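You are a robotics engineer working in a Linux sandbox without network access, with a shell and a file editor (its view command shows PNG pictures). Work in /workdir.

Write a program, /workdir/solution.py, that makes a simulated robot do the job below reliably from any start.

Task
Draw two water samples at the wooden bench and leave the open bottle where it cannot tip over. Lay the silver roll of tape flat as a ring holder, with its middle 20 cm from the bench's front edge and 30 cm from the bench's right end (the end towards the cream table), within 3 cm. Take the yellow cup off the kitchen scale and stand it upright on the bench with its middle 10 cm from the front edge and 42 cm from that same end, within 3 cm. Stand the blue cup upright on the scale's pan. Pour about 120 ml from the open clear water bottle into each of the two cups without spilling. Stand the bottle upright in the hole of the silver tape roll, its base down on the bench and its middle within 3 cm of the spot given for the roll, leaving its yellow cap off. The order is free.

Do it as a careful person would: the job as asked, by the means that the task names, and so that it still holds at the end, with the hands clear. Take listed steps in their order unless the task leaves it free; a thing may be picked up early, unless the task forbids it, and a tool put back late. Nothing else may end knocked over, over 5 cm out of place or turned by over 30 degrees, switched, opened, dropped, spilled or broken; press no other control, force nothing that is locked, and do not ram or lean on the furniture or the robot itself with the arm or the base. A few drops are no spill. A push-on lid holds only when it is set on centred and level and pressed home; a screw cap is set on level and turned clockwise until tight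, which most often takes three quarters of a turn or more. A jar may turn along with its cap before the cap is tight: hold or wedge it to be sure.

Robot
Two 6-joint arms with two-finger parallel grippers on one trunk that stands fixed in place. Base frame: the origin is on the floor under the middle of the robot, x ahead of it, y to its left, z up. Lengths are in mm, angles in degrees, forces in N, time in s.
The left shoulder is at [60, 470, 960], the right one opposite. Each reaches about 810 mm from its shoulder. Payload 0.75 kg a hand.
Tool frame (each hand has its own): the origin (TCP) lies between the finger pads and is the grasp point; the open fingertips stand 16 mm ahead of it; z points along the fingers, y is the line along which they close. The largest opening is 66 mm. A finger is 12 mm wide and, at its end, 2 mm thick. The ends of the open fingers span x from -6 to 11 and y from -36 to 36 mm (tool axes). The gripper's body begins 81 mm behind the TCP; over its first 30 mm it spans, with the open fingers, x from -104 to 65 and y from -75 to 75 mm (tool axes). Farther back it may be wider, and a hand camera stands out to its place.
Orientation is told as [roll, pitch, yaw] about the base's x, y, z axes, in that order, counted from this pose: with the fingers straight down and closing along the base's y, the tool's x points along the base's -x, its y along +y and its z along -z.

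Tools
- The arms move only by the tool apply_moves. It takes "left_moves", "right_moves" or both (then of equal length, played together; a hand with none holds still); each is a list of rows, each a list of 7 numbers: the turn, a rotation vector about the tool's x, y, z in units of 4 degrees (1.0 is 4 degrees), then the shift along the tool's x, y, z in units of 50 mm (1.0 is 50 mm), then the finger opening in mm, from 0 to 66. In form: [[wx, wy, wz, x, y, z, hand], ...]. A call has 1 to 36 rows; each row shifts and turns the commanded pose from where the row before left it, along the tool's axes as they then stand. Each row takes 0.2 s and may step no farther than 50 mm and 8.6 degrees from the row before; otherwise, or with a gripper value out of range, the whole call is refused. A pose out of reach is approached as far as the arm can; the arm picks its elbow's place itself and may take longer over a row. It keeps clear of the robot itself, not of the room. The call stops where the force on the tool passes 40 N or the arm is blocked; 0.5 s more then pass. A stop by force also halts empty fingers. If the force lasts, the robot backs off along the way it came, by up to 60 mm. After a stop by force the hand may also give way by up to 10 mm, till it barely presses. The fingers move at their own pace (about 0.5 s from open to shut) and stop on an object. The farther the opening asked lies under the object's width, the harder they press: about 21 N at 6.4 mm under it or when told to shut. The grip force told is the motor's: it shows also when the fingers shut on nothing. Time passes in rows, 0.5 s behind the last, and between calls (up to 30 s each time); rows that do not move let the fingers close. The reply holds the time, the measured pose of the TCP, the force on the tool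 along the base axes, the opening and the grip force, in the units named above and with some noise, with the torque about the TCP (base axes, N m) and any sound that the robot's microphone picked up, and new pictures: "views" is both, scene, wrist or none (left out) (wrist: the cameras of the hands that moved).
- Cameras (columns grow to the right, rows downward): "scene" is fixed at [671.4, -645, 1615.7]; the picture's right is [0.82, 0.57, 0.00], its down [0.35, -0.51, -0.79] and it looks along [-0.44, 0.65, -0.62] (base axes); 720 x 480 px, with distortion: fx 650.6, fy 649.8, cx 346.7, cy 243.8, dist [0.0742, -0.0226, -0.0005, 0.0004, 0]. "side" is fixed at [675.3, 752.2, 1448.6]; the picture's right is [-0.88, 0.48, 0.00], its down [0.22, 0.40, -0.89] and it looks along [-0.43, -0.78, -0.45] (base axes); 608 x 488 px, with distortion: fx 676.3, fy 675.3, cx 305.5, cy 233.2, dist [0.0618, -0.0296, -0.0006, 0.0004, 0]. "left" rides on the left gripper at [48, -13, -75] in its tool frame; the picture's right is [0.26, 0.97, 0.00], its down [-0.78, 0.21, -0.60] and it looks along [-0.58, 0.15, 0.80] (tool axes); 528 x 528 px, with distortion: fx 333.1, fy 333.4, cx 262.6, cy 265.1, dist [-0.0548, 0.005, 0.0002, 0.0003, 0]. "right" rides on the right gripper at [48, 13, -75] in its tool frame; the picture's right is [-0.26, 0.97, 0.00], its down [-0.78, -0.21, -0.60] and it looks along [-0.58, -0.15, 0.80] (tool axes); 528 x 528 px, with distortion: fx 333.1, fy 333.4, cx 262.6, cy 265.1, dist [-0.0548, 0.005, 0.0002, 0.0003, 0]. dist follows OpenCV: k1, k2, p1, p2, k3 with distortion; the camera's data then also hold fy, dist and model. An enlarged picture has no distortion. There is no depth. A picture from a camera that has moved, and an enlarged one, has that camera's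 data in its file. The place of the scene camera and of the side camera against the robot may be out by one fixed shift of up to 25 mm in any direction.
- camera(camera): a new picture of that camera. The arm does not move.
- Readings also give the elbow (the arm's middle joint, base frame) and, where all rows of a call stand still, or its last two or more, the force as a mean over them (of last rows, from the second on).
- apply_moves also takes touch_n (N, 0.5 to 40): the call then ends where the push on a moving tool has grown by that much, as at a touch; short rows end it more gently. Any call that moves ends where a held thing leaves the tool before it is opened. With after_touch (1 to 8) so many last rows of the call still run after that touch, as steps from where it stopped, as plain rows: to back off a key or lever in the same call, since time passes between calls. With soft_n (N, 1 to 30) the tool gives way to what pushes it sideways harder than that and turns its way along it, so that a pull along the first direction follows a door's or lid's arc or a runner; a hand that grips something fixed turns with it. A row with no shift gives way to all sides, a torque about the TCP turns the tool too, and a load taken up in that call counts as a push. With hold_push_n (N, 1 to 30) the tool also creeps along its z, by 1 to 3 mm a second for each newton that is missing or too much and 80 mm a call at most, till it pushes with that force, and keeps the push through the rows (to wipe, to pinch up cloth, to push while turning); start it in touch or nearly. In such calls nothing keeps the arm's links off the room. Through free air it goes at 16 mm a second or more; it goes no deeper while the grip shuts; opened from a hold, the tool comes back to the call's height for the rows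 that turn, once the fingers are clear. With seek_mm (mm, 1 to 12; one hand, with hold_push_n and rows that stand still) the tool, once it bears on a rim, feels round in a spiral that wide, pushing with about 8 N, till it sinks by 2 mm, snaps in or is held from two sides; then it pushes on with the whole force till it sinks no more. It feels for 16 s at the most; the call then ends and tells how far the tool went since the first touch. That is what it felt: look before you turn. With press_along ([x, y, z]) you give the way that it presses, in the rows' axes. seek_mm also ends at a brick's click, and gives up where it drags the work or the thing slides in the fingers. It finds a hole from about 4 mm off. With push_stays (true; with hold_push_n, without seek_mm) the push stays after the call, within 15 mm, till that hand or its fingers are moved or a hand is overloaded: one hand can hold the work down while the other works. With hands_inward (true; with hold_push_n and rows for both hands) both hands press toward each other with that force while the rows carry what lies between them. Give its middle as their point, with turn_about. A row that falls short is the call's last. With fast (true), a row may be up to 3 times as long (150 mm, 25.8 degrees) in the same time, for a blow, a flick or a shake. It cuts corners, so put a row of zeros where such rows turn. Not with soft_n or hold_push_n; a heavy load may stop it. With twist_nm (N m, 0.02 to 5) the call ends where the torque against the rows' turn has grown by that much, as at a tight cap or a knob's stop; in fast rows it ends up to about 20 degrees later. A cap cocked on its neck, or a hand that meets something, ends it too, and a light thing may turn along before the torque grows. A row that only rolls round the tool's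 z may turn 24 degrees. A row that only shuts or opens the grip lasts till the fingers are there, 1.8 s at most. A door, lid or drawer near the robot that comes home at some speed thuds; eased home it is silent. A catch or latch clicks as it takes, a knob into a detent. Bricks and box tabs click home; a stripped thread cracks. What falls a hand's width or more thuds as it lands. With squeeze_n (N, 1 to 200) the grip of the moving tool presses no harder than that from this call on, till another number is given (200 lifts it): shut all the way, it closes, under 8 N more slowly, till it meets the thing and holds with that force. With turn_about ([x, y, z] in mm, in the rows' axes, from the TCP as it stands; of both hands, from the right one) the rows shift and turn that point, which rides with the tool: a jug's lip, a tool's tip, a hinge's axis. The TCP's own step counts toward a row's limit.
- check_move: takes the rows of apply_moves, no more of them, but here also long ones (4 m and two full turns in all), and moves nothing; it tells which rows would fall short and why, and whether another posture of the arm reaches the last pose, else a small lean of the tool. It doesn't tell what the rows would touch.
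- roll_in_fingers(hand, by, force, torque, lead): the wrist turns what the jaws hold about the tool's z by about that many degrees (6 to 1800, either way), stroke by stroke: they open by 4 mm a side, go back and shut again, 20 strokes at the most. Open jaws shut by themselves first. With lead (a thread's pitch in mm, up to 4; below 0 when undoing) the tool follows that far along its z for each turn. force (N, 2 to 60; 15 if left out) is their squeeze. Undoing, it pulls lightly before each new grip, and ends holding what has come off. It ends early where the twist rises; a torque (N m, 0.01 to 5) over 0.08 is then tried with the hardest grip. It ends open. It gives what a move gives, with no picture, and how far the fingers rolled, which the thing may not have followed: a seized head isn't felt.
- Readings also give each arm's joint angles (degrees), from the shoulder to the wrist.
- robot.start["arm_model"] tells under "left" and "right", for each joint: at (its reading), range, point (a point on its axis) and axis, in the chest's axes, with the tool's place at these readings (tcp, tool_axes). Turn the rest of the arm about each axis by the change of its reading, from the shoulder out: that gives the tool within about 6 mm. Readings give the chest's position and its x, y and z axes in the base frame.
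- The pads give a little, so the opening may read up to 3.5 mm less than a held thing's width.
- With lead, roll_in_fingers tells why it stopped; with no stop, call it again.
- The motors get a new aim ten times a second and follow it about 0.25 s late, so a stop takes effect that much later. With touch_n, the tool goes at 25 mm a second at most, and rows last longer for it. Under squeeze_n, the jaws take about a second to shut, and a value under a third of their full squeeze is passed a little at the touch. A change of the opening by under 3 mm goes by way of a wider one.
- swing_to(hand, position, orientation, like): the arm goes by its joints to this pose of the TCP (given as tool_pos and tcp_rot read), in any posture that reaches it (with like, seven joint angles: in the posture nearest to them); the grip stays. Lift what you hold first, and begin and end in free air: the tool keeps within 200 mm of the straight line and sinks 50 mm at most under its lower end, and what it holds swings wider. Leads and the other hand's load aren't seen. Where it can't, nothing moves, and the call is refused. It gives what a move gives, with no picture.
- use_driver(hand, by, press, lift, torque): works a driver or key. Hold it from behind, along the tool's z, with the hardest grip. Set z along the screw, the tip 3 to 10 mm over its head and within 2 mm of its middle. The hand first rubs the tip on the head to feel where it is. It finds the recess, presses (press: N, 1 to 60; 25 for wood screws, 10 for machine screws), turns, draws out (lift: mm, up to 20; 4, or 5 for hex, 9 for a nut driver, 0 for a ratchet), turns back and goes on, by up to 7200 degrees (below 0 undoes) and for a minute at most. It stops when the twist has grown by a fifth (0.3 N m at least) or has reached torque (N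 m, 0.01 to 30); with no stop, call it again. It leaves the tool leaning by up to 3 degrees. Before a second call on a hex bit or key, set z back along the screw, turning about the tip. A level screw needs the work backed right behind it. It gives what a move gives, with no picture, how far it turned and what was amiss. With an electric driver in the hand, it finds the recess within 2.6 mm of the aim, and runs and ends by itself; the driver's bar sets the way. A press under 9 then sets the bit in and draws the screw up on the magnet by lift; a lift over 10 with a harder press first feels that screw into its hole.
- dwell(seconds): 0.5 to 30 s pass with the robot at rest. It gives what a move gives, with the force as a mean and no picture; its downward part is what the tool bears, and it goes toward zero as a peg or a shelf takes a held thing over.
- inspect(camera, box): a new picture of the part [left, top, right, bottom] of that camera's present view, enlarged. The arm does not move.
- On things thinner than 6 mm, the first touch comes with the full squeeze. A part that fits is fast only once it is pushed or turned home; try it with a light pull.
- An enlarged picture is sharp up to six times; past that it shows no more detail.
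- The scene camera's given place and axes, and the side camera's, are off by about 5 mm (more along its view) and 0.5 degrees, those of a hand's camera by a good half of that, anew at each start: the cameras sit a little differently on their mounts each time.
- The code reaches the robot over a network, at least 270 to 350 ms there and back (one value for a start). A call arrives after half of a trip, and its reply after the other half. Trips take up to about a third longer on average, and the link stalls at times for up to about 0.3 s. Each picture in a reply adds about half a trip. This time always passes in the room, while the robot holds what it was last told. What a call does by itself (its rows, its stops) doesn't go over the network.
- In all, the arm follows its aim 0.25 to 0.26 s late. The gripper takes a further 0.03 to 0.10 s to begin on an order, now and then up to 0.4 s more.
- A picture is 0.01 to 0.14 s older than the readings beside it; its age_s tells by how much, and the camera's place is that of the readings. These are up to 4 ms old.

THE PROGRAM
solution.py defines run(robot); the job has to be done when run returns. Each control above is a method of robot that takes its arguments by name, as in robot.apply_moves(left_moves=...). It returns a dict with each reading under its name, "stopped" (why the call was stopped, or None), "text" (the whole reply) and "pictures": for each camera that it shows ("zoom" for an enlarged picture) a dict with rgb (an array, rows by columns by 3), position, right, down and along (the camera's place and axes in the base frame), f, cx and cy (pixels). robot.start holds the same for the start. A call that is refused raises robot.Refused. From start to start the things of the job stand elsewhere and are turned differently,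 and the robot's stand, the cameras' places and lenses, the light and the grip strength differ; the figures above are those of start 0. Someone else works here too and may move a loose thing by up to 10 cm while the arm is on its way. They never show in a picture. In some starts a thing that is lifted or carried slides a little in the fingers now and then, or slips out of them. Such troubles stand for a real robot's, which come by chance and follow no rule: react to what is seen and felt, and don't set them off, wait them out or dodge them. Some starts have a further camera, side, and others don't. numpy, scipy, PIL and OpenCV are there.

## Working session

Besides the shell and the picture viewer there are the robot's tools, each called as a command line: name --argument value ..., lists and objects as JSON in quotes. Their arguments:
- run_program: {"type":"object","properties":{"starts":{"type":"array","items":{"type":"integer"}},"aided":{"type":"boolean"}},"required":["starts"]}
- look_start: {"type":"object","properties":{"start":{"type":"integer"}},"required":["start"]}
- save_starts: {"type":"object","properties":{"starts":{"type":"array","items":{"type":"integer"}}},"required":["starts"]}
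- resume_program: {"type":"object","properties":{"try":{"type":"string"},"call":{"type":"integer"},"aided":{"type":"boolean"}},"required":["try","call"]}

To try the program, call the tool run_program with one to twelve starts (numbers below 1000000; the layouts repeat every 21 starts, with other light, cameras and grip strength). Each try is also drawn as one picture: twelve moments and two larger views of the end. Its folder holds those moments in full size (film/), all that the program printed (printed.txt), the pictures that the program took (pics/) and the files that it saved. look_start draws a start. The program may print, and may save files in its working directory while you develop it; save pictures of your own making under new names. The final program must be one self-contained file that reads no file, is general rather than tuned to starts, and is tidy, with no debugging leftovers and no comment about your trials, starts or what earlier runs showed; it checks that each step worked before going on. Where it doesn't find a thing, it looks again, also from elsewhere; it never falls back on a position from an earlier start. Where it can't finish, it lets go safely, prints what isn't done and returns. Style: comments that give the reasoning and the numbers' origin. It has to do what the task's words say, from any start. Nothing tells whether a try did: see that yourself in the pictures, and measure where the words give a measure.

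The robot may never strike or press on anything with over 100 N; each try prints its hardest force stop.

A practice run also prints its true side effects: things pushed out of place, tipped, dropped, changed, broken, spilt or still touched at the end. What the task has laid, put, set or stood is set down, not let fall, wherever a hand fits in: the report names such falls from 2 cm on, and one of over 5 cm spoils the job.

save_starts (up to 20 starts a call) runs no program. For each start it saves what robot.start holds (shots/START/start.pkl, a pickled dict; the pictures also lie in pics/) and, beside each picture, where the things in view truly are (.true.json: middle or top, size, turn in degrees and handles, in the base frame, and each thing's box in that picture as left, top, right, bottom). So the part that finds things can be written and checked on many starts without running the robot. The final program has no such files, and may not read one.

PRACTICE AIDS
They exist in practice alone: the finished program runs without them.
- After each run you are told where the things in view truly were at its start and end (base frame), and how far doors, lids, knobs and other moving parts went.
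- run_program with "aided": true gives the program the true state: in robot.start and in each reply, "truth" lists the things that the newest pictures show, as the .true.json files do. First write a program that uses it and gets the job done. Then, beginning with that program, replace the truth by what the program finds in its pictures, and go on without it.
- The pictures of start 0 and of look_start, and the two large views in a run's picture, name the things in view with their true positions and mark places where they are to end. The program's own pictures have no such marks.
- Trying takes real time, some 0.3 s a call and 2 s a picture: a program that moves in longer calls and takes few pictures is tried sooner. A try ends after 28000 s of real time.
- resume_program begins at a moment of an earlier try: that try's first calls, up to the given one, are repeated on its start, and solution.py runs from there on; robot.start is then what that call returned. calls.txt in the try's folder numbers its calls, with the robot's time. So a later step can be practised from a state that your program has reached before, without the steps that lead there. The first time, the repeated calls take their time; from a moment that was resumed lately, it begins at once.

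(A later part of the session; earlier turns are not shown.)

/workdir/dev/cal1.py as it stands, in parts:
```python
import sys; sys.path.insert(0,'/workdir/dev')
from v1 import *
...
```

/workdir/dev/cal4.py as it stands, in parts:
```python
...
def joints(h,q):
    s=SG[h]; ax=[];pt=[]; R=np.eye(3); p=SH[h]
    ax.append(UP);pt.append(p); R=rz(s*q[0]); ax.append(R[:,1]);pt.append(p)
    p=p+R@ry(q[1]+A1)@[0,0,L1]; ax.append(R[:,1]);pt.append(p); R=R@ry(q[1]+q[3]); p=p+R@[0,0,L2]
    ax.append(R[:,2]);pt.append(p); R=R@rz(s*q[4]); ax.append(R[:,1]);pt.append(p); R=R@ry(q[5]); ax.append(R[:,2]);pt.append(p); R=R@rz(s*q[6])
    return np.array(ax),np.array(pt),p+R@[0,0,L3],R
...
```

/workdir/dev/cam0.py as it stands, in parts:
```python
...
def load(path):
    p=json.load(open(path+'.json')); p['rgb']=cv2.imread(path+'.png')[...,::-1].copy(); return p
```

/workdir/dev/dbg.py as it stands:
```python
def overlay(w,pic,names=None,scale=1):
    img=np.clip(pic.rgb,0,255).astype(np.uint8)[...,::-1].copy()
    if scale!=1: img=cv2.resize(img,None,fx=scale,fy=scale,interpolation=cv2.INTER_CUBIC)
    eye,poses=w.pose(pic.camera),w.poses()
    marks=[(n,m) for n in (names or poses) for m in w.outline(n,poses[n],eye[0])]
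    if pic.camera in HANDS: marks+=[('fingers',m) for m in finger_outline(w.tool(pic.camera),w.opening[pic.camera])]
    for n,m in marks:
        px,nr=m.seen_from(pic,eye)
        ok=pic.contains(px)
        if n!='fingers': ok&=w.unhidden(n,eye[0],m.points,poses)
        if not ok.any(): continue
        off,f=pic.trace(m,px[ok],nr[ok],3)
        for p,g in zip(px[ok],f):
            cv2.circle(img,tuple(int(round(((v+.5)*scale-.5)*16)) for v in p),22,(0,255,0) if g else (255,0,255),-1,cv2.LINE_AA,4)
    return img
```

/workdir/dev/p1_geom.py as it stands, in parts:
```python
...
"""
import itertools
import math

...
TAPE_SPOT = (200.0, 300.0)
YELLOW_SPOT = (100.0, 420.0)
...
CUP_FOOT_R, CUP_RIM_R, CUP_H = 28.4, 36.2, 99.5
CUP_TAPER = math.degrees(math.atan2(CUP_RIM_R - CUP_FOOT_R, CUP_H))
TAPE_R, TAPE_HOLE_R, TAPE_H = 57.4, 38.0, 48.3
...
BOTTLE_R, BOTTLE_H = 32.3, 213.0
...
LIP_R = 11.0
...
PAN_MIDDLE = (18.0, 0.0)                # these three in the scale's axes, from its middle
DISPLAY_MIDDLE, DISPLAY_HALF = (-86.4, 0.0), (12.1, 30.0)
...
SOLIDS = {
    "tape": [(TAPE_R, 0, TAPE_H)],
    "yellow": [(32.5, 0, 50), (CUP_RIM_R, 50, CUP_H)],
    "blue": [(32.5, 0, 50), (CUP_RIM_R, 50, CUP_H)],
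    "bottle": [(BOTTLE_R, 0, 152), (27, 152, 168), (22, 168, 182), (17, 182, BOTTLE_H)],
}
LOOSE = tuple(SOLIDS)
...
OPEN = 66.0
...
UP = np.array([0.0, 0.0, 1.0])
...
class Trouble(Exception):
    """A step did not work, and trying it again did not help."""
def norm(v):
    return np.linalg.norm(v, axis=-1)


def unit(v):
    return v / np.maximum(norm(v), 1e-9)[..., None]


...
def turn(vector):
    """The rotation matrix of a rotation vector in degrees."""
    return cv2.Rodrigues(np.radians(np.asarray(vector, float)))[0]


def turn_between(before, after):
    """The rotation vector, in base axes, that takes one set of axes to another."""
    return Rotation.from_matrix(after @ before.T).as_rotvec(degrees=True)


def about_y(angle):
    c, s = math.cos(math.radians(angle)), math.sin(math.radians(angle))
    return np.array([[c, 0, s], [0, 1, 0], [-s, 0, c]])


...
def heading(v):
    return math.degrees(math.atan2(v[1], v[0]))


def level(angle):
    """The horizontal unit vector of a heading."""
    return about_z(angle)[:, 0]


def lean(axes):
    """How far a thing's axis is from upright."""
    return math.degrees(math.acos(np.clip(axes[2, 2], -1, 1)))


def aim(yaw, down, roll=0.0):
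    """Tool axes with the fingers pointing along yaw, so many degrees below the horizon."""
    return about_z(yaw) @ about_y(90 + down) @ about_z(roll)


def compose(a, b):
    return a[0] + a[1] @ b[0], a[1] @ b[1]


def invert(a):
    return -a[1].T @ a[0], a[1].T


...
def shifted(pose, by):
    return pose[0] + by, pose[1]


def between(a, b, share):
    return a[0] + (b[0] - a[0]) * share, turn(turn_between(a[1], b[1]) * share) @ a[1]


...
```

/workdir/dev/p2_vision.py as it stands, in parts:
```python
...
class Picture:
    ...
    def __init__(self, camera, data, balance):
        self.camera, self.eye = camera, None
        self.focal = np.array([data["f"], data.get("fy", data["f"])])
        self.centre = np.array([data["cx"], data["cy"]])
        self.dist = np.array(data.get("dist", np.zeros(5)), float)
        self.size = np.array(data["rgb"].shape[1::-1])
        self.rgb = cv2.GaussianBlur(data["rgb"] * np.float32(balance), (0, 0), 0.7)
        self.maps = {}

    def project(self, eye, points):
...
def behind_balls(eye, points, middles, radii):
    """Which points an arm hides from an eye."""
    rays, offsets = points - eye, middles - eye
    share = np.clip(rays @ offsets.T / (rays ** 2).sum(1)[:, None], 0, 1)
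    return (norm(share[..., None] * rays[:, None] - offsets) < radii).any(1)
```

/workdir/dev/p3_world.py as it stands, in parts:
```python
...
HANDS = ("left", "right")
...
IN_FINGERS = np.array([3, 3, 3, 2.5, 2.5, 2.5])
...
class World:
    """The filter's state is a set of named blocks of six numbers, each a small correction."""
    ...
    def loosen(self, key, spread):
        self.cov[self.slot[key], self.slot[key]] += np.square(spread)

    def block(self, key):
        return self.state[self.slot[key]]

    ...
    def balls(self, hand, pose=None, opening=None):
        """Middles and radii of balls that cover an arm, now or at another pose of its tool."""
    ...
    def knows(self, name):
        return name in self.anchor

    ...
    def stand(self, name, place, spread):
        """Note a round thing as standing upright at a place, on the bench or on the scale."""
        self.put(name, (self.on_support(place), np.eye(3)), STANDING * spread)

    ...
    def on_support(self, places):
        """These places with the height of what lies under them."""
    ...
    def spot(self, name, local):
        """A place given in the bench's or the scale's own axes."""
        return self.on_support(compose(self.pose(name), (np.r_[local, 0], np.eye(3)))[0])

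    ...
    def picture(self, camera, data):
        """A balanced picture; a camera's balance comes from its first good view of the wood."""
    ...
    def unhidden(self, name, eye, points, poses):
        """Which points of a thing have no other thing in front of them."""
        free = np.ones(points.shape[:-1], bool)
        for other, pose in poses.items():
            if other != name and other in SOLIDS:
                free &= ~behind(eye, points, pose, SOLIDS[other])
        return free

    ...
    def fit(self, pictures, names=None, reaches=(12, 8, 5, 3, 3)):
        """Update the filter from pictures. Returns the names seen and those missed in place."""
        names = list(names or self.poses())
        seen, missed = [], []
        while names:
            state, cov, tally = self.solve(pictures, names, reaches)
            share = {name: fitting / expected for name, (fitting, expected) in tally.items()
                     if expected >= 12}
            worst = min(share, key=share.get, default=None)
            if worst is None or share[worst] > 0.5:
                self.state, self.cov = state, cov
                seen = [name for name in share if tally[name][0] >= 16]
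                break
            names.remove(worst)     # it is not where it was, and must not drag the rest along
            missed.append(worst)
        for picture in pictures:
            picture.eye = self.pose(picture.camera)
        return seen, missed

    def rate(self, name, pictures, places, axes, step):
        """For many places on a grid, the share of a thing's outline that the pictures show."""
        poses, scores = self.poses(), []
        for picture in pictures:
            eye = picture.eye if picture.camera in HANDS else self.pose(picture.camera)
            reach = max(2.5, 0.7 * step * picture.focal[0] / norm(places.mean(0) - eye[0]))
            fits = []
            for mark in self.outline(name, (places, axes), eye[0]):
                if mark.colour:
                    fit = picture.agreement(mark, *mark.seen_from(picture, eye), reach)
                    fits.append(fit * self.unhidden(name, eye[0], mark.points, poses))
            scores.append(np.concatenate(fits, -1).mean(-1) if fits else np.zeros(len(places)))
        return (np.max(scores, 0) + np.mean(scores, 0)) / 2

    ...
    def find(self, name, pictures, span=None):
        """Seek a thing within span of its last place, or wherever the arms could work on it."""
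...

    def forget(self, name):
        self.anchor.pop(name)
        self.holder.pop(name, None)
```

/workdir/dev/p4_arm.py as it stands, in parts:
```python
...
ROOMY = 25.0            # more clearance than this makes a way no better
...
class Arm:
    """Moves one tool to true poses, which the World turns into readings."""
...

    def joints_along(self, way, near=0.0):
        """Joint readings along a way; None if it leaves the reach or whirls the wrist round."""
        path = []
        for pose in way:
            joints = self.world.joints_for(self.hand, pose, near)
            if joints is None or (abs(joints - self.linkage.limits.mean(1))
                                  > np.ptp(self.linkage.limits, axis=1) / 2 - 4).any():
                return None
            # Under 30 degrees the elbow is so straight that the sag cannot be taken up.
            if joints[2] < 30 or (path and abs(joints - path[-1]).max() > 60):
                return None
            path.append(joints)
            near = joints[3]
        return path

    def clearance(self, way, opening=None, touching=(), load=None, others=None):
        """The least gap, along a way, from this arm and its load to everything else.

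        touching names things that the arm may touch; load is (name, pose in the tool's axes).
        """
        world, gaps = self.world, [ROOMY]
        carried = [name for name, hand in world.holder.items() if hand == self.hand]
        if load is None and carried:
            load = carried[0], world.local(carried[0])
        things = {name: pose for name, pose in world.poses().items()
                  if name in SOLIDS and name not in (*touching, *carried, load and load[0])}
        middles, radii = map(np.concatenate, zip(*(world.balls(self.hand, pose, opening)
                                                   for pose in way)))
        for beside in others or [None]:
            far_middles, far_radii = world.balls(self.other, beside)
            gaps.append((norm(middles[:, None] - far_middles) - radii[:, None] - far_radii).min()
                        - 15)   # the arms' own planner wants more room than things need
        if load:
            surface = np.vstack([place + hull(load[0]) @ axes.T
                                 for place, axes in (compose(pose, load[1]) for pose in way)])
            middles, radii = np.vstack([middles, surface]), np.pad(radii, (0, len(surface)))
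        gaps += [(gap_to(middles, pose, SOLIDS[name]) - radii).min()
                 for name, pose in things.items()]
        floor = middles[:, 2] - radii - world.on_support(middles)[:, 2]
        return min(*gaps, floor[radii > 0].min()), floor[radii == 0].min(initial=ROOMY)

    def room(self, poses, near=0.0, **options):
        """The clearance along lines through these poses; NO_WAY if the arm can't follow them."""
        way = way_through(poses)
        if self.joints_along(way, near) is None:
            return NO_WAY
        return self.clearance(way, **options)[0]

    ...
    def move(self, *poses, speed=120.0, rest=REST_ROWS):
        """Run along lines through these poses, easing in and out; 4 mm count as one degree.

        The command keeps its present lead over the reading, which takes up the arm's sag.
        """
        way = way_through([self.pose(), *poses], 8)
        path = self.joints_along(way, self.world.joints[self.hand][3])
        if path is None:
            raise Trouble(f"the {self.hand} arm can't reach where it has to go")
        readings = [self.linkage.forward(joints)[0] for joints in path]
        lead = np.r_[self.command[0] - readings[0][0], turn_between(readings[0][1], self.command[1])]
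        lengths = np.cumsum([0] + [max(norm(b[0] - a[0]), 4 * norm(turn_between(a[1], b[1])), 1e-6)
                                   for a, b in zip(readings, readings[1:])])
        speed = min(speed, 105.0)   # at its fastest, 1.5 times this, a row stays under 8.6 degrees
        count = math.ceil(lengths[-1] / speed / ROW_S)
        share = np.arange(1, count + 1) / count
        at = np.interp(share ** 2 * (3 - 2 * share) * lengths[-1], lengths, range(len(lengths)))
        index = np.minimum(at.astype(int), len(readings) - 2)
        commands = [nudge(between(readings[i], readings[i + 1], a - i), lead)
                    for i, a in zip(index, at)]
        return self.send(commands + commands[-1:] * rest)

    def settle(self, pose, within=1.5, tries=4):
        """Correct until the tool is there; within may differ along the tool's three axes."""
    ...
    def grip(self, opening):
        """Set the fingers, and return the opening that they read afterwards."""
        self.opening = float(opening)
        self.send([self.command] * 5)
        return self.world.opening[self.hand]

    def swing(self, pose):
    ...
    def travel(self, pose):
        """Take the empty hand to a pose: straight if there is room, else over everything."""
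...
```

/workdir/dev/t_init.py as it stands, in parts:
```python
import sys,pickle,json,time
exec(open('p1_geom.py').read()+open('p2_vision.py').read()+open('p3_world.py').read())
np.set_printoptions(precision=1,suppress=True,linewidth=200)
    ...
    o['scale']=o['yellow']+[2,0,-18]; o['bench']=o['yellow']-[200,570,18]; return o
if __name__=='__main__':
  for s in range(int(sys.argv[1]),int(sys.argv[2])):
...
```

```bash
cd /workdir/dev; cat > ed.py <<'E'
def sub(f,a,b):
    s=open('/workdir/dev/'+f).read(); assert s.count(a)==1,(f,a,s.count(a)); open('/workdir/dev/'+f,'w').write(s.replace(a,b))
E
python3 - <<'E'
from ed import sub
sub('p4_arm.py','''        floor = middles[:, 2] - radii - world.on_support(middles)[:, 2]
        return min(*gaps, floor[radii > 0].min()), floor[radii == 0].min(initial=ROOMY)
''','''        return min(*gaps, (middles[:, 2] - radii - world.on_support(middles)[:, 2]).min())
''')
sub('p4_arm.py','self.clearance(way, **options)[0]','self.clearance(way, **options)')
sub('p3_world.py','''    def forget(self, name):
        self.anchor.pop(name)
        self.holder.pop(name, None)
''','''    def locate(self, name, pictures, span=None):
        """Find a thing and fit its outline; if either fails, all is left as it was."""
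        before = copy.deepcopy((self.state, self.cov, self.slot, self.anchor, self.holder))
        current = [picture for picture in pictures if not picture.outdated]
        if self.find(name, pictures, span) and name in self.fit(current, [name])[0]:
            return True
        self.state, self.cov, self.slot, self.anchor, self.holder = before
        return False
''')
sub('p3_world.py','''        current = [picture for picture in pictures if not picture.outdated]
        if self.find(name, pictures, span) and name in self.fit(current, [name])[0]:''','''        if self.find(name, pictures, span) and name in self.fit(pictures, [name])[0]:''')
sub('p3_world.py','''        for picture in pictures:
            picture.eye = self.pose(picture.camera)
''','')
sub('p3_world.py','eye = picture.eye if picture.camera in HANDS else self.pose(picture.camera)','eye = self.pose(picture.camera)')
sub('p2_vision.py','self.camera, self.eye = camera, None','self.camera = camera')
sub('p1_geom.py','import itertools\n','import copy\nimport itertools\n')
E
cat > p5_eyes.py <<'E'
# ---------------------------------------------------------------------------------------------
# Looking
# ---------------------------------------------------------------------------------------------
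STRAY = 130.0           # others move things by up to 100 mm
SIGHT = about_y(-19)[:, 2]  # in the tool's axes, the line of sight that the fingers hide least


class Eyes:
    """Takes pictures and keeps the World up to date with them."""

    def __init__(self, robot, world):
        self.robot, self.world = robot, world
        self.first = {camera: world.picture(camera, data)
                      for camera, data in robot.start["pictures"].items()}
        self.fixed = [camera for camera in self.first if camera not in HANDS]

    def snap(self, camera):
        return self.world.picture(camera, self.robot.camera(camera=camera)["pictures"][camera])

    def zoom(self, camera, point, radius):
        """An enlarged picture of what lies within radius of a point; None if it is out of view."""
        eye, whole = self.world.pose(camera), self.first[camera]
        middle = whole.project(eye, point)
        half = radius * whole.focal[0] / norm(point - eye[0])
        box = np.clip([middle - half, middle + half], 0, whole.size).astype(int)
        if (box[1] - box[0] < 0.7 * half).any() or (point - eye[0]) @ eye[1][:, 2] < 0:
            return None
        reply = self.robot.inspect(camera=camera, box=box.ravel().tolist())
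        return self.world.picture(camera, reply["pictures"]["zoom"])

    def take(self, hands, point=None, radius=190):
        """Pictures from these hands and, if a point is given, of it from the fixed cameras."""
        zooms = [self.zoom(camera, point, radius) for camera in self.fixed if point is not None]
        return [self.snap(hand) for hand in hands] + list(filter(None, zooms))

    def study(self, pictures, afresh=None):
        """Fit all things, and seek those that have gone. Returns the names of the things seen.

        The thing named afresh is sought without trusting that it has stayed in its place.
        """
        world = self.world
        seen, missed = world.fit(pictures, [name for name in world.poses() if name != afresh])
        for name in missed + [afresh]:
            if name in LOOSE + ("scale",) and name not in world.holder:
                if world.locate(name, pictures, STRAY):
                    seen.append(name)
        return seen

    def viewpoint(self, hand, point, distance, yaw, down):
        """The tool's pose from which its camera has a point in plain view at this distance."""
        axes = aim(yaw, down)
        return point - axes @ (distance * SIGHT + self.world.local(hand)[0]), axes

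    def viewpoints(self, arm, points, distance, others=None):
        """Poses for watching these points, the best first: roomy, steep and with nothing between."""
        world, middle, rated = self.world, np.mean(points, 0), []
        poses = world.poses()
        arms = [world.balls(arm.other, beside) for beside in others or [None]]
        for farther, off, down in itertools.product((0, 50, 110), (0, -20, 20, -40, 40),
                                                    (85, 70, 55, 40)):
            pose = self.viewpoint(arm.hand, middle, distance + farther, arm.bearing(middle) + off,
                                  down)
            eye = compose(pose, world.local(arm.hand))[0]
            shown = world.unhidden(None, eye, points, poses)
            for middles, radii in arms:
                shown &= ~behind_balls(eye, points, middles, radii)
            room = arm.room([pose], others=others)
            if room > 10:
                rated.append((room + 60 * shown.mean() + (down - abs(off) - farther) / 10, pose))
        return [pose for _, pose in sorted(rated, key=lambda option: -option[0])]


E
cat > p6_job.py <<'E'
# ---------------------------------------------------------------------------------------------
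# The job
# ---------------------------------------------------------------------------------------------
LIFT = 16.0             # things are carried this low, so that one that slips has not far to fall
HOVER = 75.0            # from this far above its grasp a hand's camera has the thing in view
GRAMS = {"tape": 250.0, "yellow": 45.0, "blue": 45.0, "bottle": 430.0}

# The roll and the cups are wider than the fingers open, so they are pinched by their wall:
# the wall's radius and height there, its lean, and the opening to go in with.
PINCH = {"tape": ((TAPE_R + TAPE_HOLE_R) / 2, TAPE_H - 14, 0.0, 48.0),
         "yellow": (CUP_RIM_R - 1.5, CUP_H - 7, CUP_TAPER, 36.0),
         "blue": (CUP_RIM_R - 1.5, CUP_H - 7, CUP_TAPER, 36.0)}

# The bottle is held from the side near its weight's middle, high enough for the hand's camera,
# which hangs 65 mm under the fingers, to pass over the roll.
BOTTLE_GRIP_H = 102.0

# The lip's way while the bottle tilts: short of the cup's middle, and above its rim. The lip is
# over the cup well before the water reaches it, and the stream has the far half to land in.
TILTS, LIP_SHORT, LIP_ABOVE = (0, 30, 60, 75, 100), (85, 45, 14, 12, 12), (135, 110, 50, 27, 22)

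# Places from which the hands survey the bench before anything is known: (hand, TCP, yaw). The
# fingers point down and stay above the bottle's height.
SURVEY = [("right", (330, -330, 1190), 45), ("left", (340, 270, 1190), -45),
          ("right", (360, -380, 1190), -120), ("right", (380, -200, 1200), 20),
          ("left", (300, 150, 1200), -70), ("right", (300, -470, 1200), -150),
          ("right", (400, -420, 1200), 60), ("left", (420, 380, 1200), -60),
          ("right", (450, -300, 1200), -100)]


def pinch_pose(name, place, side, yaw, down):
    """The tool astride a thing's wall, on the left (side 1) or the right (side -1) of it."""
    radius, height, taper, _ = PINCH[name]
    # Slanting fingers trail behind their tips; this centres them on the curved wall.
    ahead = 9 * math.cos(math.radians(down)) * level(yaw)
    return (place + side * radius * level(yaw + 90) + ahead + height * UP,
            turn(-side * taper * level(yaw)) @ aim(yaw, down))


def best_of(options):
    """The (rating, ...) tuple with the highest rating."""
    return max(options, key=lambda option: option[0])


class Job:
    def __init__(self, robot):
        self.robot = robot
        self.world = World(robot.start)
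        self.eyes = Eyes(robot, self.world)
        self.arms = {hand: Arm(robot, self.world, hand) for hand in HANDS}
        self.home = dict(self.world.read)
        self.grams = dict(GRAMS)

    def place_of(self, name):
        return self.world.pose(name)[0]

    def goal(self, name):
        if name == "blue":
            return self.world.spot("scale", PAN_MIDDLE)
        return self.world.spot("bench", YELLOW_SPOT if name == "yellow" else TAPE_SPOT)

    # ----- finding things --------------------------------------------------------------------

    def survey(self):
        """Find everything, and let each hand look often enough to learn its joints' errors."""
        world, eyes = self.world, self.eyes
        wanted = ("yellow", "scale", "blue", "tape", "bottle", "bench")

        def seek(pictures, names):
            for name in names:
                if not world.knows(name) and (name != "scale" or world.knows("yellow")):
                    world.locate(name, pictures)

        for hand in HANDS:
            world.fit([eyes.first[hand]], ["fingers"])
        seek([eyes.first[camera] for camera in eyes.fixed], wanted[:4])
        for count, (hand, place, yaw) in enumerate(SURVEY, 1):
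            self.arms[hand].swing((np.array(place, float), aim(yaw, 88)))
            pictures = eyes.take([hand])
            eyes.study(pictures)
            seek(pictures, wanted if yaw < -90 else wanted[:5])
            if count >= 3 and all(map(world.knows, wanted)):
                return
        raise Trouble("could not find the " + ", the ".join(
            name for name in wanted if not world.knows(name)))

    def sight(self, arm, name):
        """Find a standing thing afresh, from here or, failing that, from further off."""
        eyes, place = self.eyes, self.place_of(name)
        if name in eyes.study(eyes.take([arm.hand]), afresh=name):
            return
        for pose in eyes.viewpoints(arm, place + [[0, 0, 230.0]], 200)[::4][:3]:
            arm.travel(pose)
            if name in eyes.study(eyes.take([arm.hand], place, 260), afresh=name):
                return
        raise Trouble(f"lost sight of the {name}")

    def check_hold(self, arm, name, hands):
        """Measure anew how a thing sits in the fingers. False if it has stayed behind or fallen."""
        world, eyes = self.world, self.eyes
        world.loosen(name, IN_FINGERS)
        pictures = eyes.take(hands, self.place_of(name) + SOLIDS[name][-1][2] / 2 * UP)
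        if name not in eyes.study(pictures):
            world.loosen(name, 3 * IN_FINGERS)
            if name not in world.fit(pictures, [name], (30, 20, 12, 8, 5, 3, 3))[0]:
                return not world.locate(name, pictures, STRAY)
        foot = self.place_of(name)
        return foot[2] - world.on_support(foot)[2] > 4

    # ----- carrying --------------------------------------------------------------------------

    def tool_for(self, arm, name, place, like=None):
        """The tool's pose that has the held thing upright at a place, turned as little as may be."""
        local = self.world.local(name)
        axes = (like or arm.pose())[1] @ local[1]
        tilt = np.cross(axes[:, 2], UP)
        return compose((place, turn(unit(tilt) * lean(axes)) @ axes), invert(local))

    def route(self, arm, end):
        """The lowest and straightest way with room for the held thing from here to a pose."""
        here, near = arm.pose(), self.world.joints[arm.hand][3]
        across = unit(np.cross(UP, end[0] - here[0]))
        options = []
        for higher, aside in itertools.product((0, 20, 50, 110), (0, 40, -40, 80, -80, 130, -130)):
            height = max(here[0][2], end[0][2]) + higher
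            a, b = (shifted(pose, (height - pose[0][2]) * UP) for pose in (here, end))
            way = [a, shifted(between(a, b, 0.5), aside * across), b]
            room = arm.room(way, near)
            options.append((min(room, 12) - higher / 25 - abs(aside) / 60, room, way + [end]))
            if options[0][0] >= 12:
                break
        _, room, way = best_of(options)
        if room < 2:
            raise Trouble("there is no free way for what the hand holds")
        return way

    def lift(self, arm, name):
        """Raise a gripped thing off its support; False if it did not come along."""
        self.world.take(name, arm.hand)
        self.world.load[arm.hand] = self.grams[name]
        raised = shifted(arm.pose(), LIFT * UP)
        arm.move(raised, speed=30)
        arm.settle(raised, 3, 2)
        return self.check_hold(arm, name, [arm.hand])

    def lower(self, arm, name, place):
        """Set the held thing down. The last 2 mm of the aim take up the error in its height."""
        down = self.tool_for(arm, name, place - 2 * UP)
        arm.move(down, speed=25)
        for _ in range(2):
            if arm.pose()[0][2] > down[0][2] + 1:
                arm.move(shifted(arm.pose(), (down[0] - arm.pose()[0]) * UP), speed=25)

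    def release(self, arm, name):
        """Open the fingers and draw them off: upward from a wall, backward from the bottle."""
        world = self.world
        if name in world.holder:
            world.stand(name, self.place_of(name), 3)
        world.load[arm.hand] = 0.0
        arm.grip(PINCH[name][3] if name in PINCH else OPEN)
        here = arm.pose()
        if name in PINCH:
            arm.move(shifted(here, HOVER * UP), speed=60)
            arm.grip(OPEN)
        else:
            back = -level(heading(here[1][:, 2]))
            arm.move(shifted(here, 40 * back), speed=30, rest=0)
            arm.move(shifted(here, 100 * back + 25 * UP), speed=60)

    def plan_pinch(self, arm, name):
        """The steepest pinch with room both here and at the goal: side, down and the two yaws."""
        def best_yaw(place, side, down):
            options = []
            for off in range(-90, 91, 15):
                pose = pinch_pose(name, place, side, arm.bearing(place) + off, down)
                room = arm.room([shifted(pose, HOVER * UP), pose], touching=[name])
                options.append((min(room, 15) - abs(off) / 30, arm.bearing(place) + off))
            return best_of(options)

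        plans = []
        for side, down in itertools.product((1, -1), (88, 75, 66, 58, 50, 42)):
            (here, yaw), (there, end_yaw) = (best_yaw(place, side, down)
                                             for place in (self.place_of(name), self.goal(name)))
            plans.append((min(here, there) + down / 5, min(here, there), side, down, yaw, end_yaw))
        _, room, *plan = best_of(plans)
        if room < 0:
            raise Trouble(f"there is no room to move the {name}")
        return plan

    def shift(self, name, hand):
        """Bring the roll or a cup to its goal, and see that it stands there."""
        arm, world = self.arms[hand], self.world
        for _ in range(7):
            planned = self.place_of(name)
            side, down, yaw, end_yaw = self.plan_pinch(arm, name)
            arm.travel(shifted(pinch_pose(name, planned, side, yaw, down), HOVER * UP))
            self.sight(arm, name)
            grasp = pinch_pose(name, self.place_of(name), side, yaw, down)
            if norm(arm.pose()[0] - grasp[0] - HOVER * UP) > 20:
                continue            # it has been moved, and needs a new plan
            arm.opening = PINCH[name][3]
            arm.move(shifted(grasp, 40 * UP), speed=60)
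            arm.settle(shifted(grasp, 40 * UP), 2.5, 2)
            arm.move(grasp, speed=40)
            arm.settle(grasp, (2.5, 1.2, 2.5), 3)
            arm.grip(0)
            if self.lift(arm, name):
                like = pinch_pose(name, self.goal(name), side, end_yaw, down)
                arm.move(*self.route(arm, self.tool_for(arm, name, self.goal(name) + LIFT * UP,
                                                        like)), speed=60)
                if self.check_hold(arm, name, [hand]):
                    arm.settle(self.tool_for(arm, name, self.goal(name) + LIFT * UP), 2.5, 3)
                    self.lower(arm, name, self.goal(name))
            self.release(arm, name)
            self.sight(arm, name)
            if norm(self.place_of(name) - self.goal(name)) < 12:
                return
        raise Trouble(f"the {name} could not be brought to its place")

    # ----- the bottle ------------------------------------------------------------------------

    def bottle_way(self, yaw, down):
        """The tool's poses toward the bottle: looking, with its tips just short of it, holding."""
        grasp = self.place_of("bottle") + BOTTLE_GRIP_H * UP, aim(yaw, down)
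        return shifted(grasp, 25 * UP - 110 * level(yaw)), shifted(grasp, -38 * level(yaw)), grasp

    def grasp_bottle(self):
        """The fingers open only 2 mm wider than the bottle, so they are centred from close by."""
        arm = self.arms["right"]
        for _ in range(7):
            planned = self.place_of("bottle")
            options = []
            for off, down in itertools.product(range(-40, 41, 8), (4, 12, 20)):
                yaw = arm.bearing(planned) + off
                room = arm.room(self.bottle_way(yaw, down), touching=["bottle"])
                options.append((min(room, 12) - abs(off) / 8 - down / 8, room, yaw, down))
            _, room, yaw, down = best_of(options)
            if room < 0:
                raise Trouble("there is no room to grasp the bottle")
            arm.travel(self.bottle_way(yaw, down)[0])
            self.sight(arm, "bottle")
            if norm(arm.pose()[0] - self.bottle_way(yaw, down)[0][0]) > 20:
                continue
            arm.move(self.bottle_way(yaw, down)[1], speed=50)
            self.sight(arm, "bottle")
            _, near, grasp = self.bottle_way(yaw, down)
            if norm(arm.pose()[0] - near[0]) > 15:
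                arm.move(shifted(arm.pose(), 25 * UP - 70 * level(yaw)), speed=50)
                continue
            arm.settle(near, (3, 0.5, 3), 6)
            halfway = between(near, grasp, 0.35)
            arm.move(halfway, speed=25)
            arm.settle(halfway, (3, 0.5, 4), 4)
            arm.move(grasp, speed=20)
            arm.settle(grasp, (3, 1.5, 2), 2)
            if arm.grip(0) > 2 * BOTTLE_R - 8 and self.lift(arm, "bottle"):
                return
            self.release(arm, "bottle")
        raise Trouble("the bottle could not be picked up")

    def pouring_pose(self, cup, yaw, tilt):
        """The tool's pose with the bottle tilted toward the left of yaw, its lip over the cup."""
        arm, toward = self.arms["right"], level(yaw + 90)
        local = self.world.local("bottle")
        upright = self.tool_for(arm, "bottle", np.zeros(3), (None, aim(yaw, 5)))[1] @ local[1]
        tipping = turn(-tilt * level(yaw))
        lip = (self.place_of(cup) + (CUP_H + np.interp(tilt, TILTS, LIP_ABOVE)) * UP
               - np.interp(tilt, TILTS, LIP_SHORT) * toward)
        foot = lip - tipping @ (BOTTLE_H * UP + LIP_R * toward)
        return compose((foot, tipping @ upright), invert(local))

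    def pouring_way(self, cup, yaw, start, end):
        count = 2 + int(abs(end - start) // 6)
        return [self.pouring_pose(cup, yaw, tilt) for tilt in np.linspace(start, end, count)]

    def watch(self, points, others, distance=230):
        """Bring the left hand's camera to where it sees these points while the right hand works."""
        left = self.arms["left"]
        poses = self.eyes.viewpoints(left, np.array(points), distance, others + [None])
        if not poses:
            raise Trouble("there is no place to watch from")
        left.travel(poses[0])

    def display_points(self):
        corners = itertools.product(*((m - h, m + h) for m, h in zip(DISPLAY_MIDDLE, DISPLAY_HALF)))
        return [self.world.spot("scale", corner) + UP for corner in corners]

    def pour(self, cup):
        right, world, eyes = self.arms["right"], self.world, self.eyes
        bearing = right.bearing(self.place_of(cup))
        options = []
        for off in range(-30, 31, 6):
            way = self.pouring_way(cup, bearing + off, 0, 100)
            path = right.joints_along(way)
            if path:
                # Near a straight wrist small corrections need large turns of the forearm.
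                bend = min(abs(joints[4]) for joints in path)
                options.append((min(right.clearance(way), 15) + min(bend, 15) / 2 - abs(off) / 20,
                                bearing + off))
        _, yaw = best_of(options)
        rim = self.place_of(cup) + (CUP_H + 25) * UP
        self.watch(self.display_points() + [rim] * 2, self.pouring_way(cup, yaw, 0, 100)[::4])
        self.sight(self.arms["left"], cup)
        right.move(*self.route(right, self.pouring_pose(cup, yaw, 0)), speed=50)
        self.check_hold(right, "bottle", HANDS)
        right.move(*self.pouring_way(cup, yaw, 0, 62), speed=50)
        self.check_hold(right, "bottle", HANDS)
        right.settle(self.pouring_pose(cup, yaw, 62), 2.5)
        for tilt in [66, 69, 72, 74, 76, 78, 79, 80, 81, 82, 83, 84, 85, 86, 87]:
            right.move(self.pouring_pose(cup, yaw, tilt), speed=20, rest=0)
            for k in range(2):
                eyes.zoom("left", world.spot("scale", DISPLAY_MIDDLE), 60)
            eyes.study(eyes.take(["left"]))
        right.move(*self.pouring_way(cup, yaw, 87, 0), speed=60)
        eyes.study(eyes.take(["left"]))


def run(robot):
    job = Job(robot)
    job.survey()
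    job.shift("tape", "right")
    job.grasp_bottle()
    job.pour("yellow")
E
cat > tail.py <<'E'


# ======================= development only =======================
import pickle, time, sys, os, traceback
np.set_printoptions(precision=1, suppress=True, linewidth=200)
DEV = dict(replay=None, upto=0, draw=True)
#DEVCONF
def _pack(r):
    r = dict(r)
    r['pictures'] = {c: dict(d, rgb=cv2.imencode('.png', d['rgb'])[1].tobytes()) for c, d in (r.get('pictures') or {}).items()}
    return r
def _unpack(r):
    r = dict(r)
    r['pictures'] = {c: dict(d, rgb=cv2.imdecode(np.frombuffer(d['rgb'], np.uint8), 1)) for c, d in r['pictures'].items()}
    return r
def load_log(path):
    out = []
    with open(path, 'rb') as f:
        while True:
            try: out.append(pickle.load(f))
            except EOFError: return out
class EndOfLog(BaseException): pass
class Rec:
    def __init__(self, robot, replay=None, upto=0, out='.'):
        self.real, self.n, self.out, self.t = robot, 0, out, 0
        self.old = load_log(replay)[:upto + 1] if replay else []
        self.Refused = robot.Refused if robot else type('Refused', (Exception,), {})
        self.start = _unpack(self.old[0][2]) if self.old else robot.start
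        self.file = open(out + '/calls.pkl', 'wb') if robot else None
        self.save('start', {}, self.start)
        self.txt = open(out + '/log.txt', 'w')
    def save(self, name, kw, r):
        if self.file: pickle.dump((name, kw, _pack(r) if isinstance(r, dict) else r), self.file); self.file.flush()
    def __getattr__(self, name):
        def call(**kw):
            if self.n + 1 < len(self.old):
                self.n += 1
                oname, okw, r = self.old[self.n]
                if oname != name or okw.get('camera') != kw.get('camera'):
                    say('REPLAY DIVERGES', oname, name); raise EndOfLog
                if isinstance(r, str): self.save(name, kw, r); raise self.Refused(r)
                r = _unpack(r)
            elif self.real is None: raise EndOfLog
            else:
                try: r = getattr(self.real, name)(**kw)
                except self.Refused as e:
                    self.n += 1; self.save(name, kw, str(e)); say('REFUSED', name, e); raise
                self.n += 1
            self.save(name, kw, r)
            self.t = r.get('time_s', self.t)
            if r.get('stopped'): say('STOPPED', r['stopped'])
            if r.get('sound') or 'icrophone' in r.get('text', '') or 'ound' in r.get('text', ''):
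                say('TEXT', [l for l in r['text'].splitlines() if 'ound' in l or 'icrophone' in l])
            return r
        return call
REC = None
def say(*a): print(f'{REC.n:3d} {REC.t:5.0f}s', *a, file=REC.txt, flush=True)
def brief(v):
    if isinstance(v, Arm): return v.hand
    if isinstance(v, Picture): return v.camera
    if isinstance(v, tuple) and len(v) == 2 and isinstance(v[1], np.ndarray) and v[1].shape == (3, 3):
        z = v[1][:, 2]; return f'{np.round(v[0])}y{heading(z):.0f}d{-math.degrees(math.asin(np.clip(z[2],-1,1))):.0f}'
    if isinstance(v, (list, tuple)): return '[' + ','.join(map(brief, v[:6])) + ']'
    if isinstance(v, (float, np.floating)): return f'{v:.2f}'
    return str(v)
def spy(cls, name, after=None, before=False):
    f = getattr(cls, name, None)
    if f is None: return
    def g(self, *a, **k):
        if before: say('>>', name, *map(brief, a))
        r = f(self, *a, **k)
        if after: after(self, r, *a, **k)
        return r
    setattr(cls, name, g)
#DBG
def _fit(w, r, pictures, names=None, *a):
    held = ' '.join(f'{n}@{w.local(n)[0]} foot{w.pose(n)[0]} lean{lean(w.pose(n)[1]):.1f}' for n in w.holder if n in r[0])
    one = f'{names[0]}={w.pose(names[0])[0]}' if names and len(names) == 1 and names[0] != 'fingers' else ''
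    say('  fit', brief(pictures), 'seen', ','.join(r[0]), *(['MISSED', r[1]] if r[1] else []), one, held)
    if DEV['draw']:
        os.makedirs(REC.out + '/ov', exist_ok=True)
        for p in pictures: cv2.imwrite(f'{REC.out}/ov/{p.n:03d}_{p.camera}.jpg', overlay(w, p), [1, 85])
def _err(a, pose):
    p, R = a.pose(); return f'err{(p - pose[0]) @ R} {norm(turn_between(R, pose[1])):.1f}deg q{a.world.joints[a.hand].round()}'
spy(World, 'picture', lambda w, r, *a: setattr(r, 'n', REC.n))
spy(World, 'fit', _fit)
spy(World, 'search', lambda w, r, name, *a, **k: say('  search', name, brief(r[0]), brief(r[1][0])))
spy(Arm, 'move', lambda a, r, *p, **k: say('  move', a.hand, brief(p[-1]), _err(a, p[-1])))
spy(Arm, 'swing', lambda a, r, p: say('  swing', a.hand, brief(p), _err(a, p)))
spy(Arm, 'grip', lambda a, r, o: say('  grip', a.hand, o, '->', r))
for _n in ('survey', 'shift', 'grasp_bottle', 'pour', 'lower', 'release', 'watch', 'stand_bottle', 'give_up'): spy(Job, _n, before=True)
for _n in ('plan_pinch', 'check_hold', 'route', 'weigh'): spy(Job, _n, (lambda n: lambda j, r, *a, **k: say(' ', n, '->', brief(r)))(_n))
spy(Job, '__init__', lambda j, r, *a: globals().update(JOB=j))
_run = run
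def run(robot, out='.'):
    global REC
    REC = Rec(robot, DEV['replay'], DEV['upto'], out)
    t0 = time.process_time()
    try: _run(REC)
    except EndOfLog: pass
    except Exception:
        say(traceback.format_exc()); print(traceback.format_exc()[-600:])
    w = JOB.world
    say('END cpu', round(time.process_time() - t0), *(f'{n}{p[0]}' for n, p in w.poses().items()))
    for h in HANDS: say(h, 'mount', w.block(h), 'off', w.block((h, 'offsets')), 'give', w.block((h, 'give')), 'base', w.block((h, 'base')))
E
cat > build.py <<'E'
#!/usr/bin/env python3
"""build.py [final | RUN UPTO]: writes ../solution.py"""
import sys,glob,os
os.chdir('/workdir/dev')
def source(): return ''.join(open(f).read().rstrip('\n')+'\n\n\n' for f in sorted(glob.glob('p[0-9]*_*.py'))).rstrip('\n')+'\n'
def dev(conf=''): return source()+open('tail.py').read().replace('#DBG',open('dbg.py').read()).replace('#DEVCONF',conf)
if __name__=='__main__':
    a=sys.argv[1:]
    if a==['final']: s=source()
    elif len(a)==2: s=dev(f"DEV.update(replay='/workdir/runs/{a[0]}/calls.pkl',upto={a[1]})")
    else: s=dev()
    compile(s,'solution.py','exec'); open('../solution.py','w').write(s); print(len(s.splitlines()),'lines')
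E
cat > replay.py <<'E'
#!/usr/bin/env python3
"""replay.py RUN [UPTO]: re-run the present code on a run's recorded replies -> dev/rp/RUN/"""
import sys,os,build,shutil
def replay(name,upto=10**6,draw=True):
    s=build.dev(f"DEV.update(replay='/workdir/runs/{name}/calls.pkl',upto={upto},draw={draw})")
    out=f'/workdir/dev/rp/{name}'; shutil.rmtree(out,True); os.makedirs(out); open(out+'/src.py','w').write(s)
    g={}; exec(compile(s,out+'/src.py','exec'),g); g['run'](None,out); return g
if __name__=='__main__': replay(sys.argv[1],int(sys.argv[2]) if len(sys.argv)>2 else 10**6)
E
python3 build.py
```

```text
1520 lines
```

run_program --starts '[0]'

```text
start 0: the program ran to its end; ended at 82 s after 33 calls; force stops 0; side effects: none; picture: runs/007_start0/film.png
truly, at the start (base frame, mm): duct tape middle [395.0, -160.0, 924.0], turned -2.0 degrees; side bench top top [623.0, 300.0, 900.0], turned -90.0 degrees; plastic cup middle [498.0, 120.0, 968.0], turned -90.0 degrees; plastic cup middle [340.0, 90.0, 950.0], turned -90.0 degrees; kitchen scale pan top [518.0, 120.0, 918.0], turned -90.0 degrees; full water bottle middle [539.0, -36.0, 1006.0], turned 60.0 degrees; force gauge power button middle [363.0, 441.0, 942.0], slid to -0.0 (shut 0.0, open 2.0); force gauge zero button middle [367.0, 391.0, 942.0], slid to -0.0 (shut 0.0, open 2.0); force gauge anvil middle [456.0, 423.0, 961.0], slid to -0.0 (shut 0.0, open 12.0); force gauge middle [420.0, 420.0, 924.0], turned -86.0 degrees; rechargeable cell middle [421.0, 245.0, 905.0], turned -86.0 degrees; lid middle [350.0, 200.0, 906.0], turned -90.0 degrees; rechargeable cell middle [466.0, 245.0, 905.0], turned -97.0 degrees; bolt middle [590.0, 360.0, 909.0], turned -80.0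 degrees; microfibre cloth middle [441.0, 749.0, 903.0]; nut middle [590.0, 295.0, 904.0], turned -30.0 degrees
truly, at the end (base frame, mm): duct tape middle [498.0, -147.0, 924.0], turned 7.0 degrees; side bench top top [623.0, 300.0, 900.0], turned -90.0 degrees; plastic cup middle [498.0, 120.0, 968.0], turned -90.0 degrees; plastic cup middle [340.0, 90.0, 950.0], turned -90.0 degrees; kitchen scale pan top [518.0, 120.0, 918.0], turned -90.0 degrees; full water bottle middle [539.0, -36.0, 1006.0], turned 60.0 degrees; kitchen scale tare button middle [414.0, 65.0, 919.0], slid to -0.0 (shut 0.0, open 2.0); force gauge zero button middle [367.0, 391.0, 942.0], slid to -0.0 (shut 0.0, open 2.0); lid middle [350.0, 200.0, 906.0], turned -90.0 degrees; funnel middle [800.0, -300.0, 962.0], turned -90.0 degrees; rechargeable cell middle [421.0, 245.0, 905.0], turned -86.0 degrees; force gauge anvil middle [456.0, 423.0, 961.0], slid to -0.0 (shut 0.0, open 12.0); force gauge power button middle [363.0, 441.0, 942.0], slid to -0.0 (shut 0.0, open 2.0); kitchen scale middle [500.0, 120.0, 909.0], turned -90.0 degrees; rechargeable cell middle [466.0, 245.0, 905.0], turned -97.0 degrees; force gauge middle [420.0, 420.0, 924.0], turned -86.0 degrees
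truly, parts that move: force gauge power button slides from 0 (shut) to 2 (open) mm: -0 at the start, -0 to -0 on the way, -0 at the end; force gauge zero button slides from 0 (shut) to 2 (open) mm: -0 at the start, -0 to -0 on the way, -0 at the end; force gauge anvil slides from 0 (shut) to 12 (open) mm: -0 at the start, -0 to -0 on the way, -0 at the end; kitchen scale tare button slides from 0 (shut) to 2 (open) mm: -0 at the start, -0 to -0 on the way, -0 at the end
olution.py", line 1471, in g
    r = f(self, *a, **k)
  File "solution.py", line 1291, in shift
    self.release(arm, name)
    ~~~~~~~~~~~~^^^^^^^^^^^
  File "solution.py", line 1471, in g
    r = f(self, *a, **k)
  File "solution.py", line 1240, in release
    arm.move(shifted(here, HOVER * UP), speed=60)
    ~~~~~~~~^^^^^^^^^^^^^^^^^^^^^^^^^^^^^^^^^^^^^
  File "solution.py", line 1471, in g
    r = f(self, *a, **k)
  File "solution.py", line 949, in move
    raise Trouble(f"the {self.hand} arm can't reach where it has to go")
<run_path>.Trouble: the right arm can't reach where it has to go
```

```bash
cd /workdir; cut -c1-230 runs/007_start0/log.txt | grep -v '^  '; wc -l dev/p*_*.py; ls runs/007_start0/ov
```

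```text
 10    40s   move right [ 428. -196. 1009.]y43d88 err[ 2.6 -0.7  2.6] 1.1deg q[37. 19. 76. -1. 85. -4.]
 11    40s   fit [right] seen bottle  
 11    40s   search tape 0.47 [ 436.5 -109.   900. ]
 11    40s   fit [right] seen tape tape=[ 435.3 -109.2  900. ] 
 11    40s   plan_pinch -> [-1,88,28.88,36.10]
 12    45s   move right [ 459. -151. 1009.]y29d88 err[-1.1 -0.8  1.5] 0.5deg q[39. 30. 56. -2. 92. 10.]
 13    45s   fit [right] seen bottle  
 13    45s   search tape 0.59 [ 435.1 -109.5  900. ]
 13    45s   fit [right] seen tape tape=[ 436.  -109.5  900. ] 
 14    49s   move right [ 459. -151.  974.]y29d88 err[-2.   0.6 -2.4] 0.3deg q[39. 30. 62. -1. 86. 10.]
 15    52s   move right [ 459. -151.  934.]y29d88 err[-0.1  0.  -3.2] 0.4deg q[39. 30. 70. -1. 79. 11.]
 16    53s   move right [ 459. -151.  934.]y29d88 err[ 0.3 -1.   0.5] 0.4deg q[39. 31. 70. -2. 79. 11.]
 17    55s   grip right 0 -> 20.2
 18    57s   move right [ 460. -152.  949.]y20d88 err[ 3.1 -0.5  9.8] 1.1deg q[39. 31. 68. -2. 81. 11.]
 19    59s   move right [ 460. -152.  949.]y20d88 err[ 0.5 -0.1  4.2] 0.8deg q[39. 31. 67. -2. 82. 11.]
 20    61s   move right [ 460. -152.  949.]y20d88 err[-0.8  0.9  3.7] 0.4deg q[39. 31. 67. -2. 81. 11.]
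 23    61s   fit [right,scene,side] seen tape,yellow,blue,bottle,scale,bench  tape@[ 6.1 48.9 36.9] foot[ 431.4 -112.   912.4] lean0.6
 23    61s   check_hold -> True
 23    61s   route -> [[ 459. -153.  953.]y24d88,[ 497. -168.  953.]y22d88,[ 534. -183.  953.]y20d88,[ 534. -183.  953.]y20d88]
 24    67s   move right [ 534. -183.  953.]y20d88 err[-1.9  1.5 -7.9] 1.1deg q[32. 43. 44. -1. 92. -4.]
 27    67s   fit [right,scene,side] seen tape,yellow,blue,bottle,scale,bench  tape@[ 4.2 46.7 34.7] foot[ 503.9 -142.8  924.4] lean1.2
 27    67s   check_hold -> True
 28    72s   move right [ 533. -182.  950.]y64d88 err[-1.6 -0.6 -4. ] 0.4deg q[31. 43. 45. -0. 92. -4.]
 29    74s   move right [ 533. -182.  950.]y64d88 err[-0.2  0.1  1. ] 0.2deg q[31. 43. 46.  0. 91. -4.]
 29    74s >> lower right tape [ 502.3 -145.4  900. ]
 30    76s   move right [ 533. -182.  932.]y64d88 err[-0.1 -0.2 -2.6] 0.2deg q[31. 43. 49.  0. 88. -4.]
 31    78s   move right [ 533. -182.  932.]y68d88 err[-0.4  0.  -2.5] 0.2deg q[31. 43. 49.  0. 88. -4.]
 32    79s   move right [ 533. -182.  932.]y65d88 err[-0.   0.1 -2.5] 0.3deg q[31. 42. 50.  0. 87. -4.]
 32    79s >> release right tape
 33    82s   grip right 48.0 -> 47.9
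 33    82s Traceback (most recent call last):
<run_path>.Trouble: the right arm can't reach where it has to go

 33    82s END cpu 28 tape[ 503.  -145.1  900. ] yellow[500.4 123.  918. ] blue[342.2  91.5 900. ] bottle[542.4 -32.8 900. ] scale[502.3 122.8 900. ] bench[ 303.9 -446.5  900. ]
 33    82s left mount [ 4.6  1.3 -0.7 -0.   0.2 -0.1] off [ 1.   0.1 -1.1 -1.4 -0.4 -2.3] give [0. 0. 0. 0. 0. 0.] base [ 0.1 -0.2  0.2  0.  -0.  -0. ]
 33    82s right mount [-1.3  3.7  0.7 -0.1  0.1  0.1] off [-0.2  0.7 -1.2  1.1 -0.4 -0.9] give [ 0.  -0.2 -0.1 -0.  -0.  -0. ] base [-0.1 -0.4  0.4  0.   0.  -0. ]
  196 dev/p1_geom.py
  247 dev/p2_vision.py
  369 dev/p3_world.py
  193 dev/p4_arm.py
   72 dev/p5_eyes.py
  323 dev/p6_job.py
   67 dev/probe_cal.py
 1467 total
000_left.jpg
000_right.jpg
000_scene.jpg
000_side.jpg
003_right.jpg
006_left.jpg
009_right.jpg
011_right.jpg
013_right.jpg
021_scene.jpg
022_side.jpg
023_right.jpg
025_scene.jpg
026_side.jpg
027_right.jpg
```

```bash
cd /workdir; cut -c1-200 runs/007_start0/log.txt | head -32; python3 - <<'E'
import sys; sys.path.insert(0,'/workdir/dev')
from ed import sub
sub('p4_arm.py','''    def joints_along(self, way, near=0.0):
        """Joint readings along a way; None if it leaves the reach or whirls the wrist round."""
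''','''    def joints_along(self, way, near=0.0, planning=True):
        """Joint readings along a way; None if it leaves the reach or whirls the wrist round.

        Plans keep further from the limits, to leave something for later corrections.
        """
        margin, straightest = (8, 42) if planning else (0, 12)
''')
sub('p4_arm.py','axis=1) / 2 - 4).any():','axis=1) / 2 - margin).any():')
sub('p4_arm.py','''            # Under 30 degrees the elbow is so straight that the sag cannot be taken up.
            if joints[2] < 30 or (path''','''            if joints[2] < straightest or (path''')
sub('p4_arm.py','self.world.joints[self.hand][3])\n        if path is None:','self.world.joints[self.hand][3], planning=False)\n        if path is None:')
E
python3 dev/mont.py 4 400 runs/007_start0/ov/0{03,06,09,11,13,23,27}_right.jpg runs/007_start0/ov/006_left.jpg 2>&1 | tail -1; cd runs/007_start0/ov; python3 /workdir/dev/mont.py 4 400 003_right.jpg 006_left.jpg 009_right.jpg 011_right.jpg 013_right.jpg 023_right.jpg 021_scene.jpg 022_side.jpg; ls /workdir/dev/m.png; cat /workdir/dev/mont.py
```

```text
  0     0s >> survey
  0     0s   fit [left] seen fingers  
  0     0s   fit [right] seen fingers  
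  0     0s   search yellow 0.49 [496.  90. 918.]
  0     0s   fit [scene,side] seen yellow yellow=[496.9 109.  918. ] 
  0     0s   search scale 0.51 [500.9 107.  900. ]
  0     0s   fit [scene,side] seen scale scale=[498.7 106.  900. ] 
  0     0s   search blue 0.65 [334.  78. 900.]
  0     0s   fit [scene,side] seen blue blue=[339.2  74.5 900. ] 
  0     0s   search tape 0.68 [ 394. -174.  900.]
  0     0s   fit [scene,side] seen tape tape=[ 397.1 -173.6  900. ] 
  2    16s   swing right [ 330. -330. 1190.]y45d88 err[ 0.4 -1.   3.7] 0.6deg q[ 27.  -7.  73.   1. 112. -18.]
  3    16s   fit [right] seen tape,yellow  
  3    16s   search bottle 0.34 [544. -36. 900.]
  3    16s   fit [right] seen bottle bottle=[541.9 -38.7 900. ] 
  5    22s   swing left [ 340.  270. 1190.]y-45d88 err[0.2 0.1 3.9] 0.6deg q[ 35.   2.  63.   0. 114.  -9.]
  6    22s   fit [left] seen yellow,blue,bottle,scale  
  8    28s   swing right [ 360. -380. 1190.]y-120d88 err[ 0.6 -0.7  3.5] 0.5deg q[ 18.  -2.  69.  -3. 116. 138.]
  9    28s   fit [right] seen   
  9    28s   search bench 0.29 [ 302. -452.  900.]
  9    28s   fit [right] seen bench bench=[ 299.1 -450.1  900. ] 
  9    28s >> shift tape right
  9    28s   plan_pinch -> [-1,88,42.70,36.14]
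 10    40s   move right [ 428. -196. 1009.]y43d88 err[ 2.6 -0.7  2.6] 1.1deg q[37. 19. 76. -1. 85. -4.]
 11    40s   fit [right] seen bottle  
 11    40s   search tape 0.47 [ 436.5 -109.   900. ]
 11    40s   fit [right] seen tape tape=[ 435.3 -109.2  900. ] 
 11    40s   plan_pinch -> [-1,88,28.88,36.10]
 12    45s   move right [ 459. -151. 1009.]y29d88 err[-1.1 -0.8  1.5] 0.5deg q[39. 30. 56. -2. 92. 10.]
 13    45s   fit [right] seen bottle  
 13    45s   search tape 0.59 [ 435.1 -109.5  900. ]
 13    45s   fit [right] seen tape tape=[ 436.  -109.5  900. ] 
FileNotFoundError: [Errno 2] No such file or directory: 'runs/007_start0/ov/006_right.jpg'
/workdir/dev/m.png
import sys
from PIL import Image, ImageDraw
def mont(files,out,cols=3,w=528):
    ims=[]
    for f in files:
        im=Image.open(f).convert('RGB'); im=im.resize((w,int(w*im.height/im.width)),Image.LANCZOS)
        ImageDraw.Draw(im).text((4,4),'/'.join(f.split('/')[-3:]),fill=(255,0,0)); ims.append(im)
    h=max(i.height for i in ims); rows=(len(ims)+cols-1)//cols
    W=Image.new('RGB',(cols*w,rows*h))
    for i,im in enumerate(ims): W.paste(im,((i%cols)*w,(i//cols)*h))
    W.save(out)
if __name__=='__main__':
    mont(sys.argv[3:],'/workdir/dev/m.png',int(sys.argv[1]),int(sys.argv[2]))
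```

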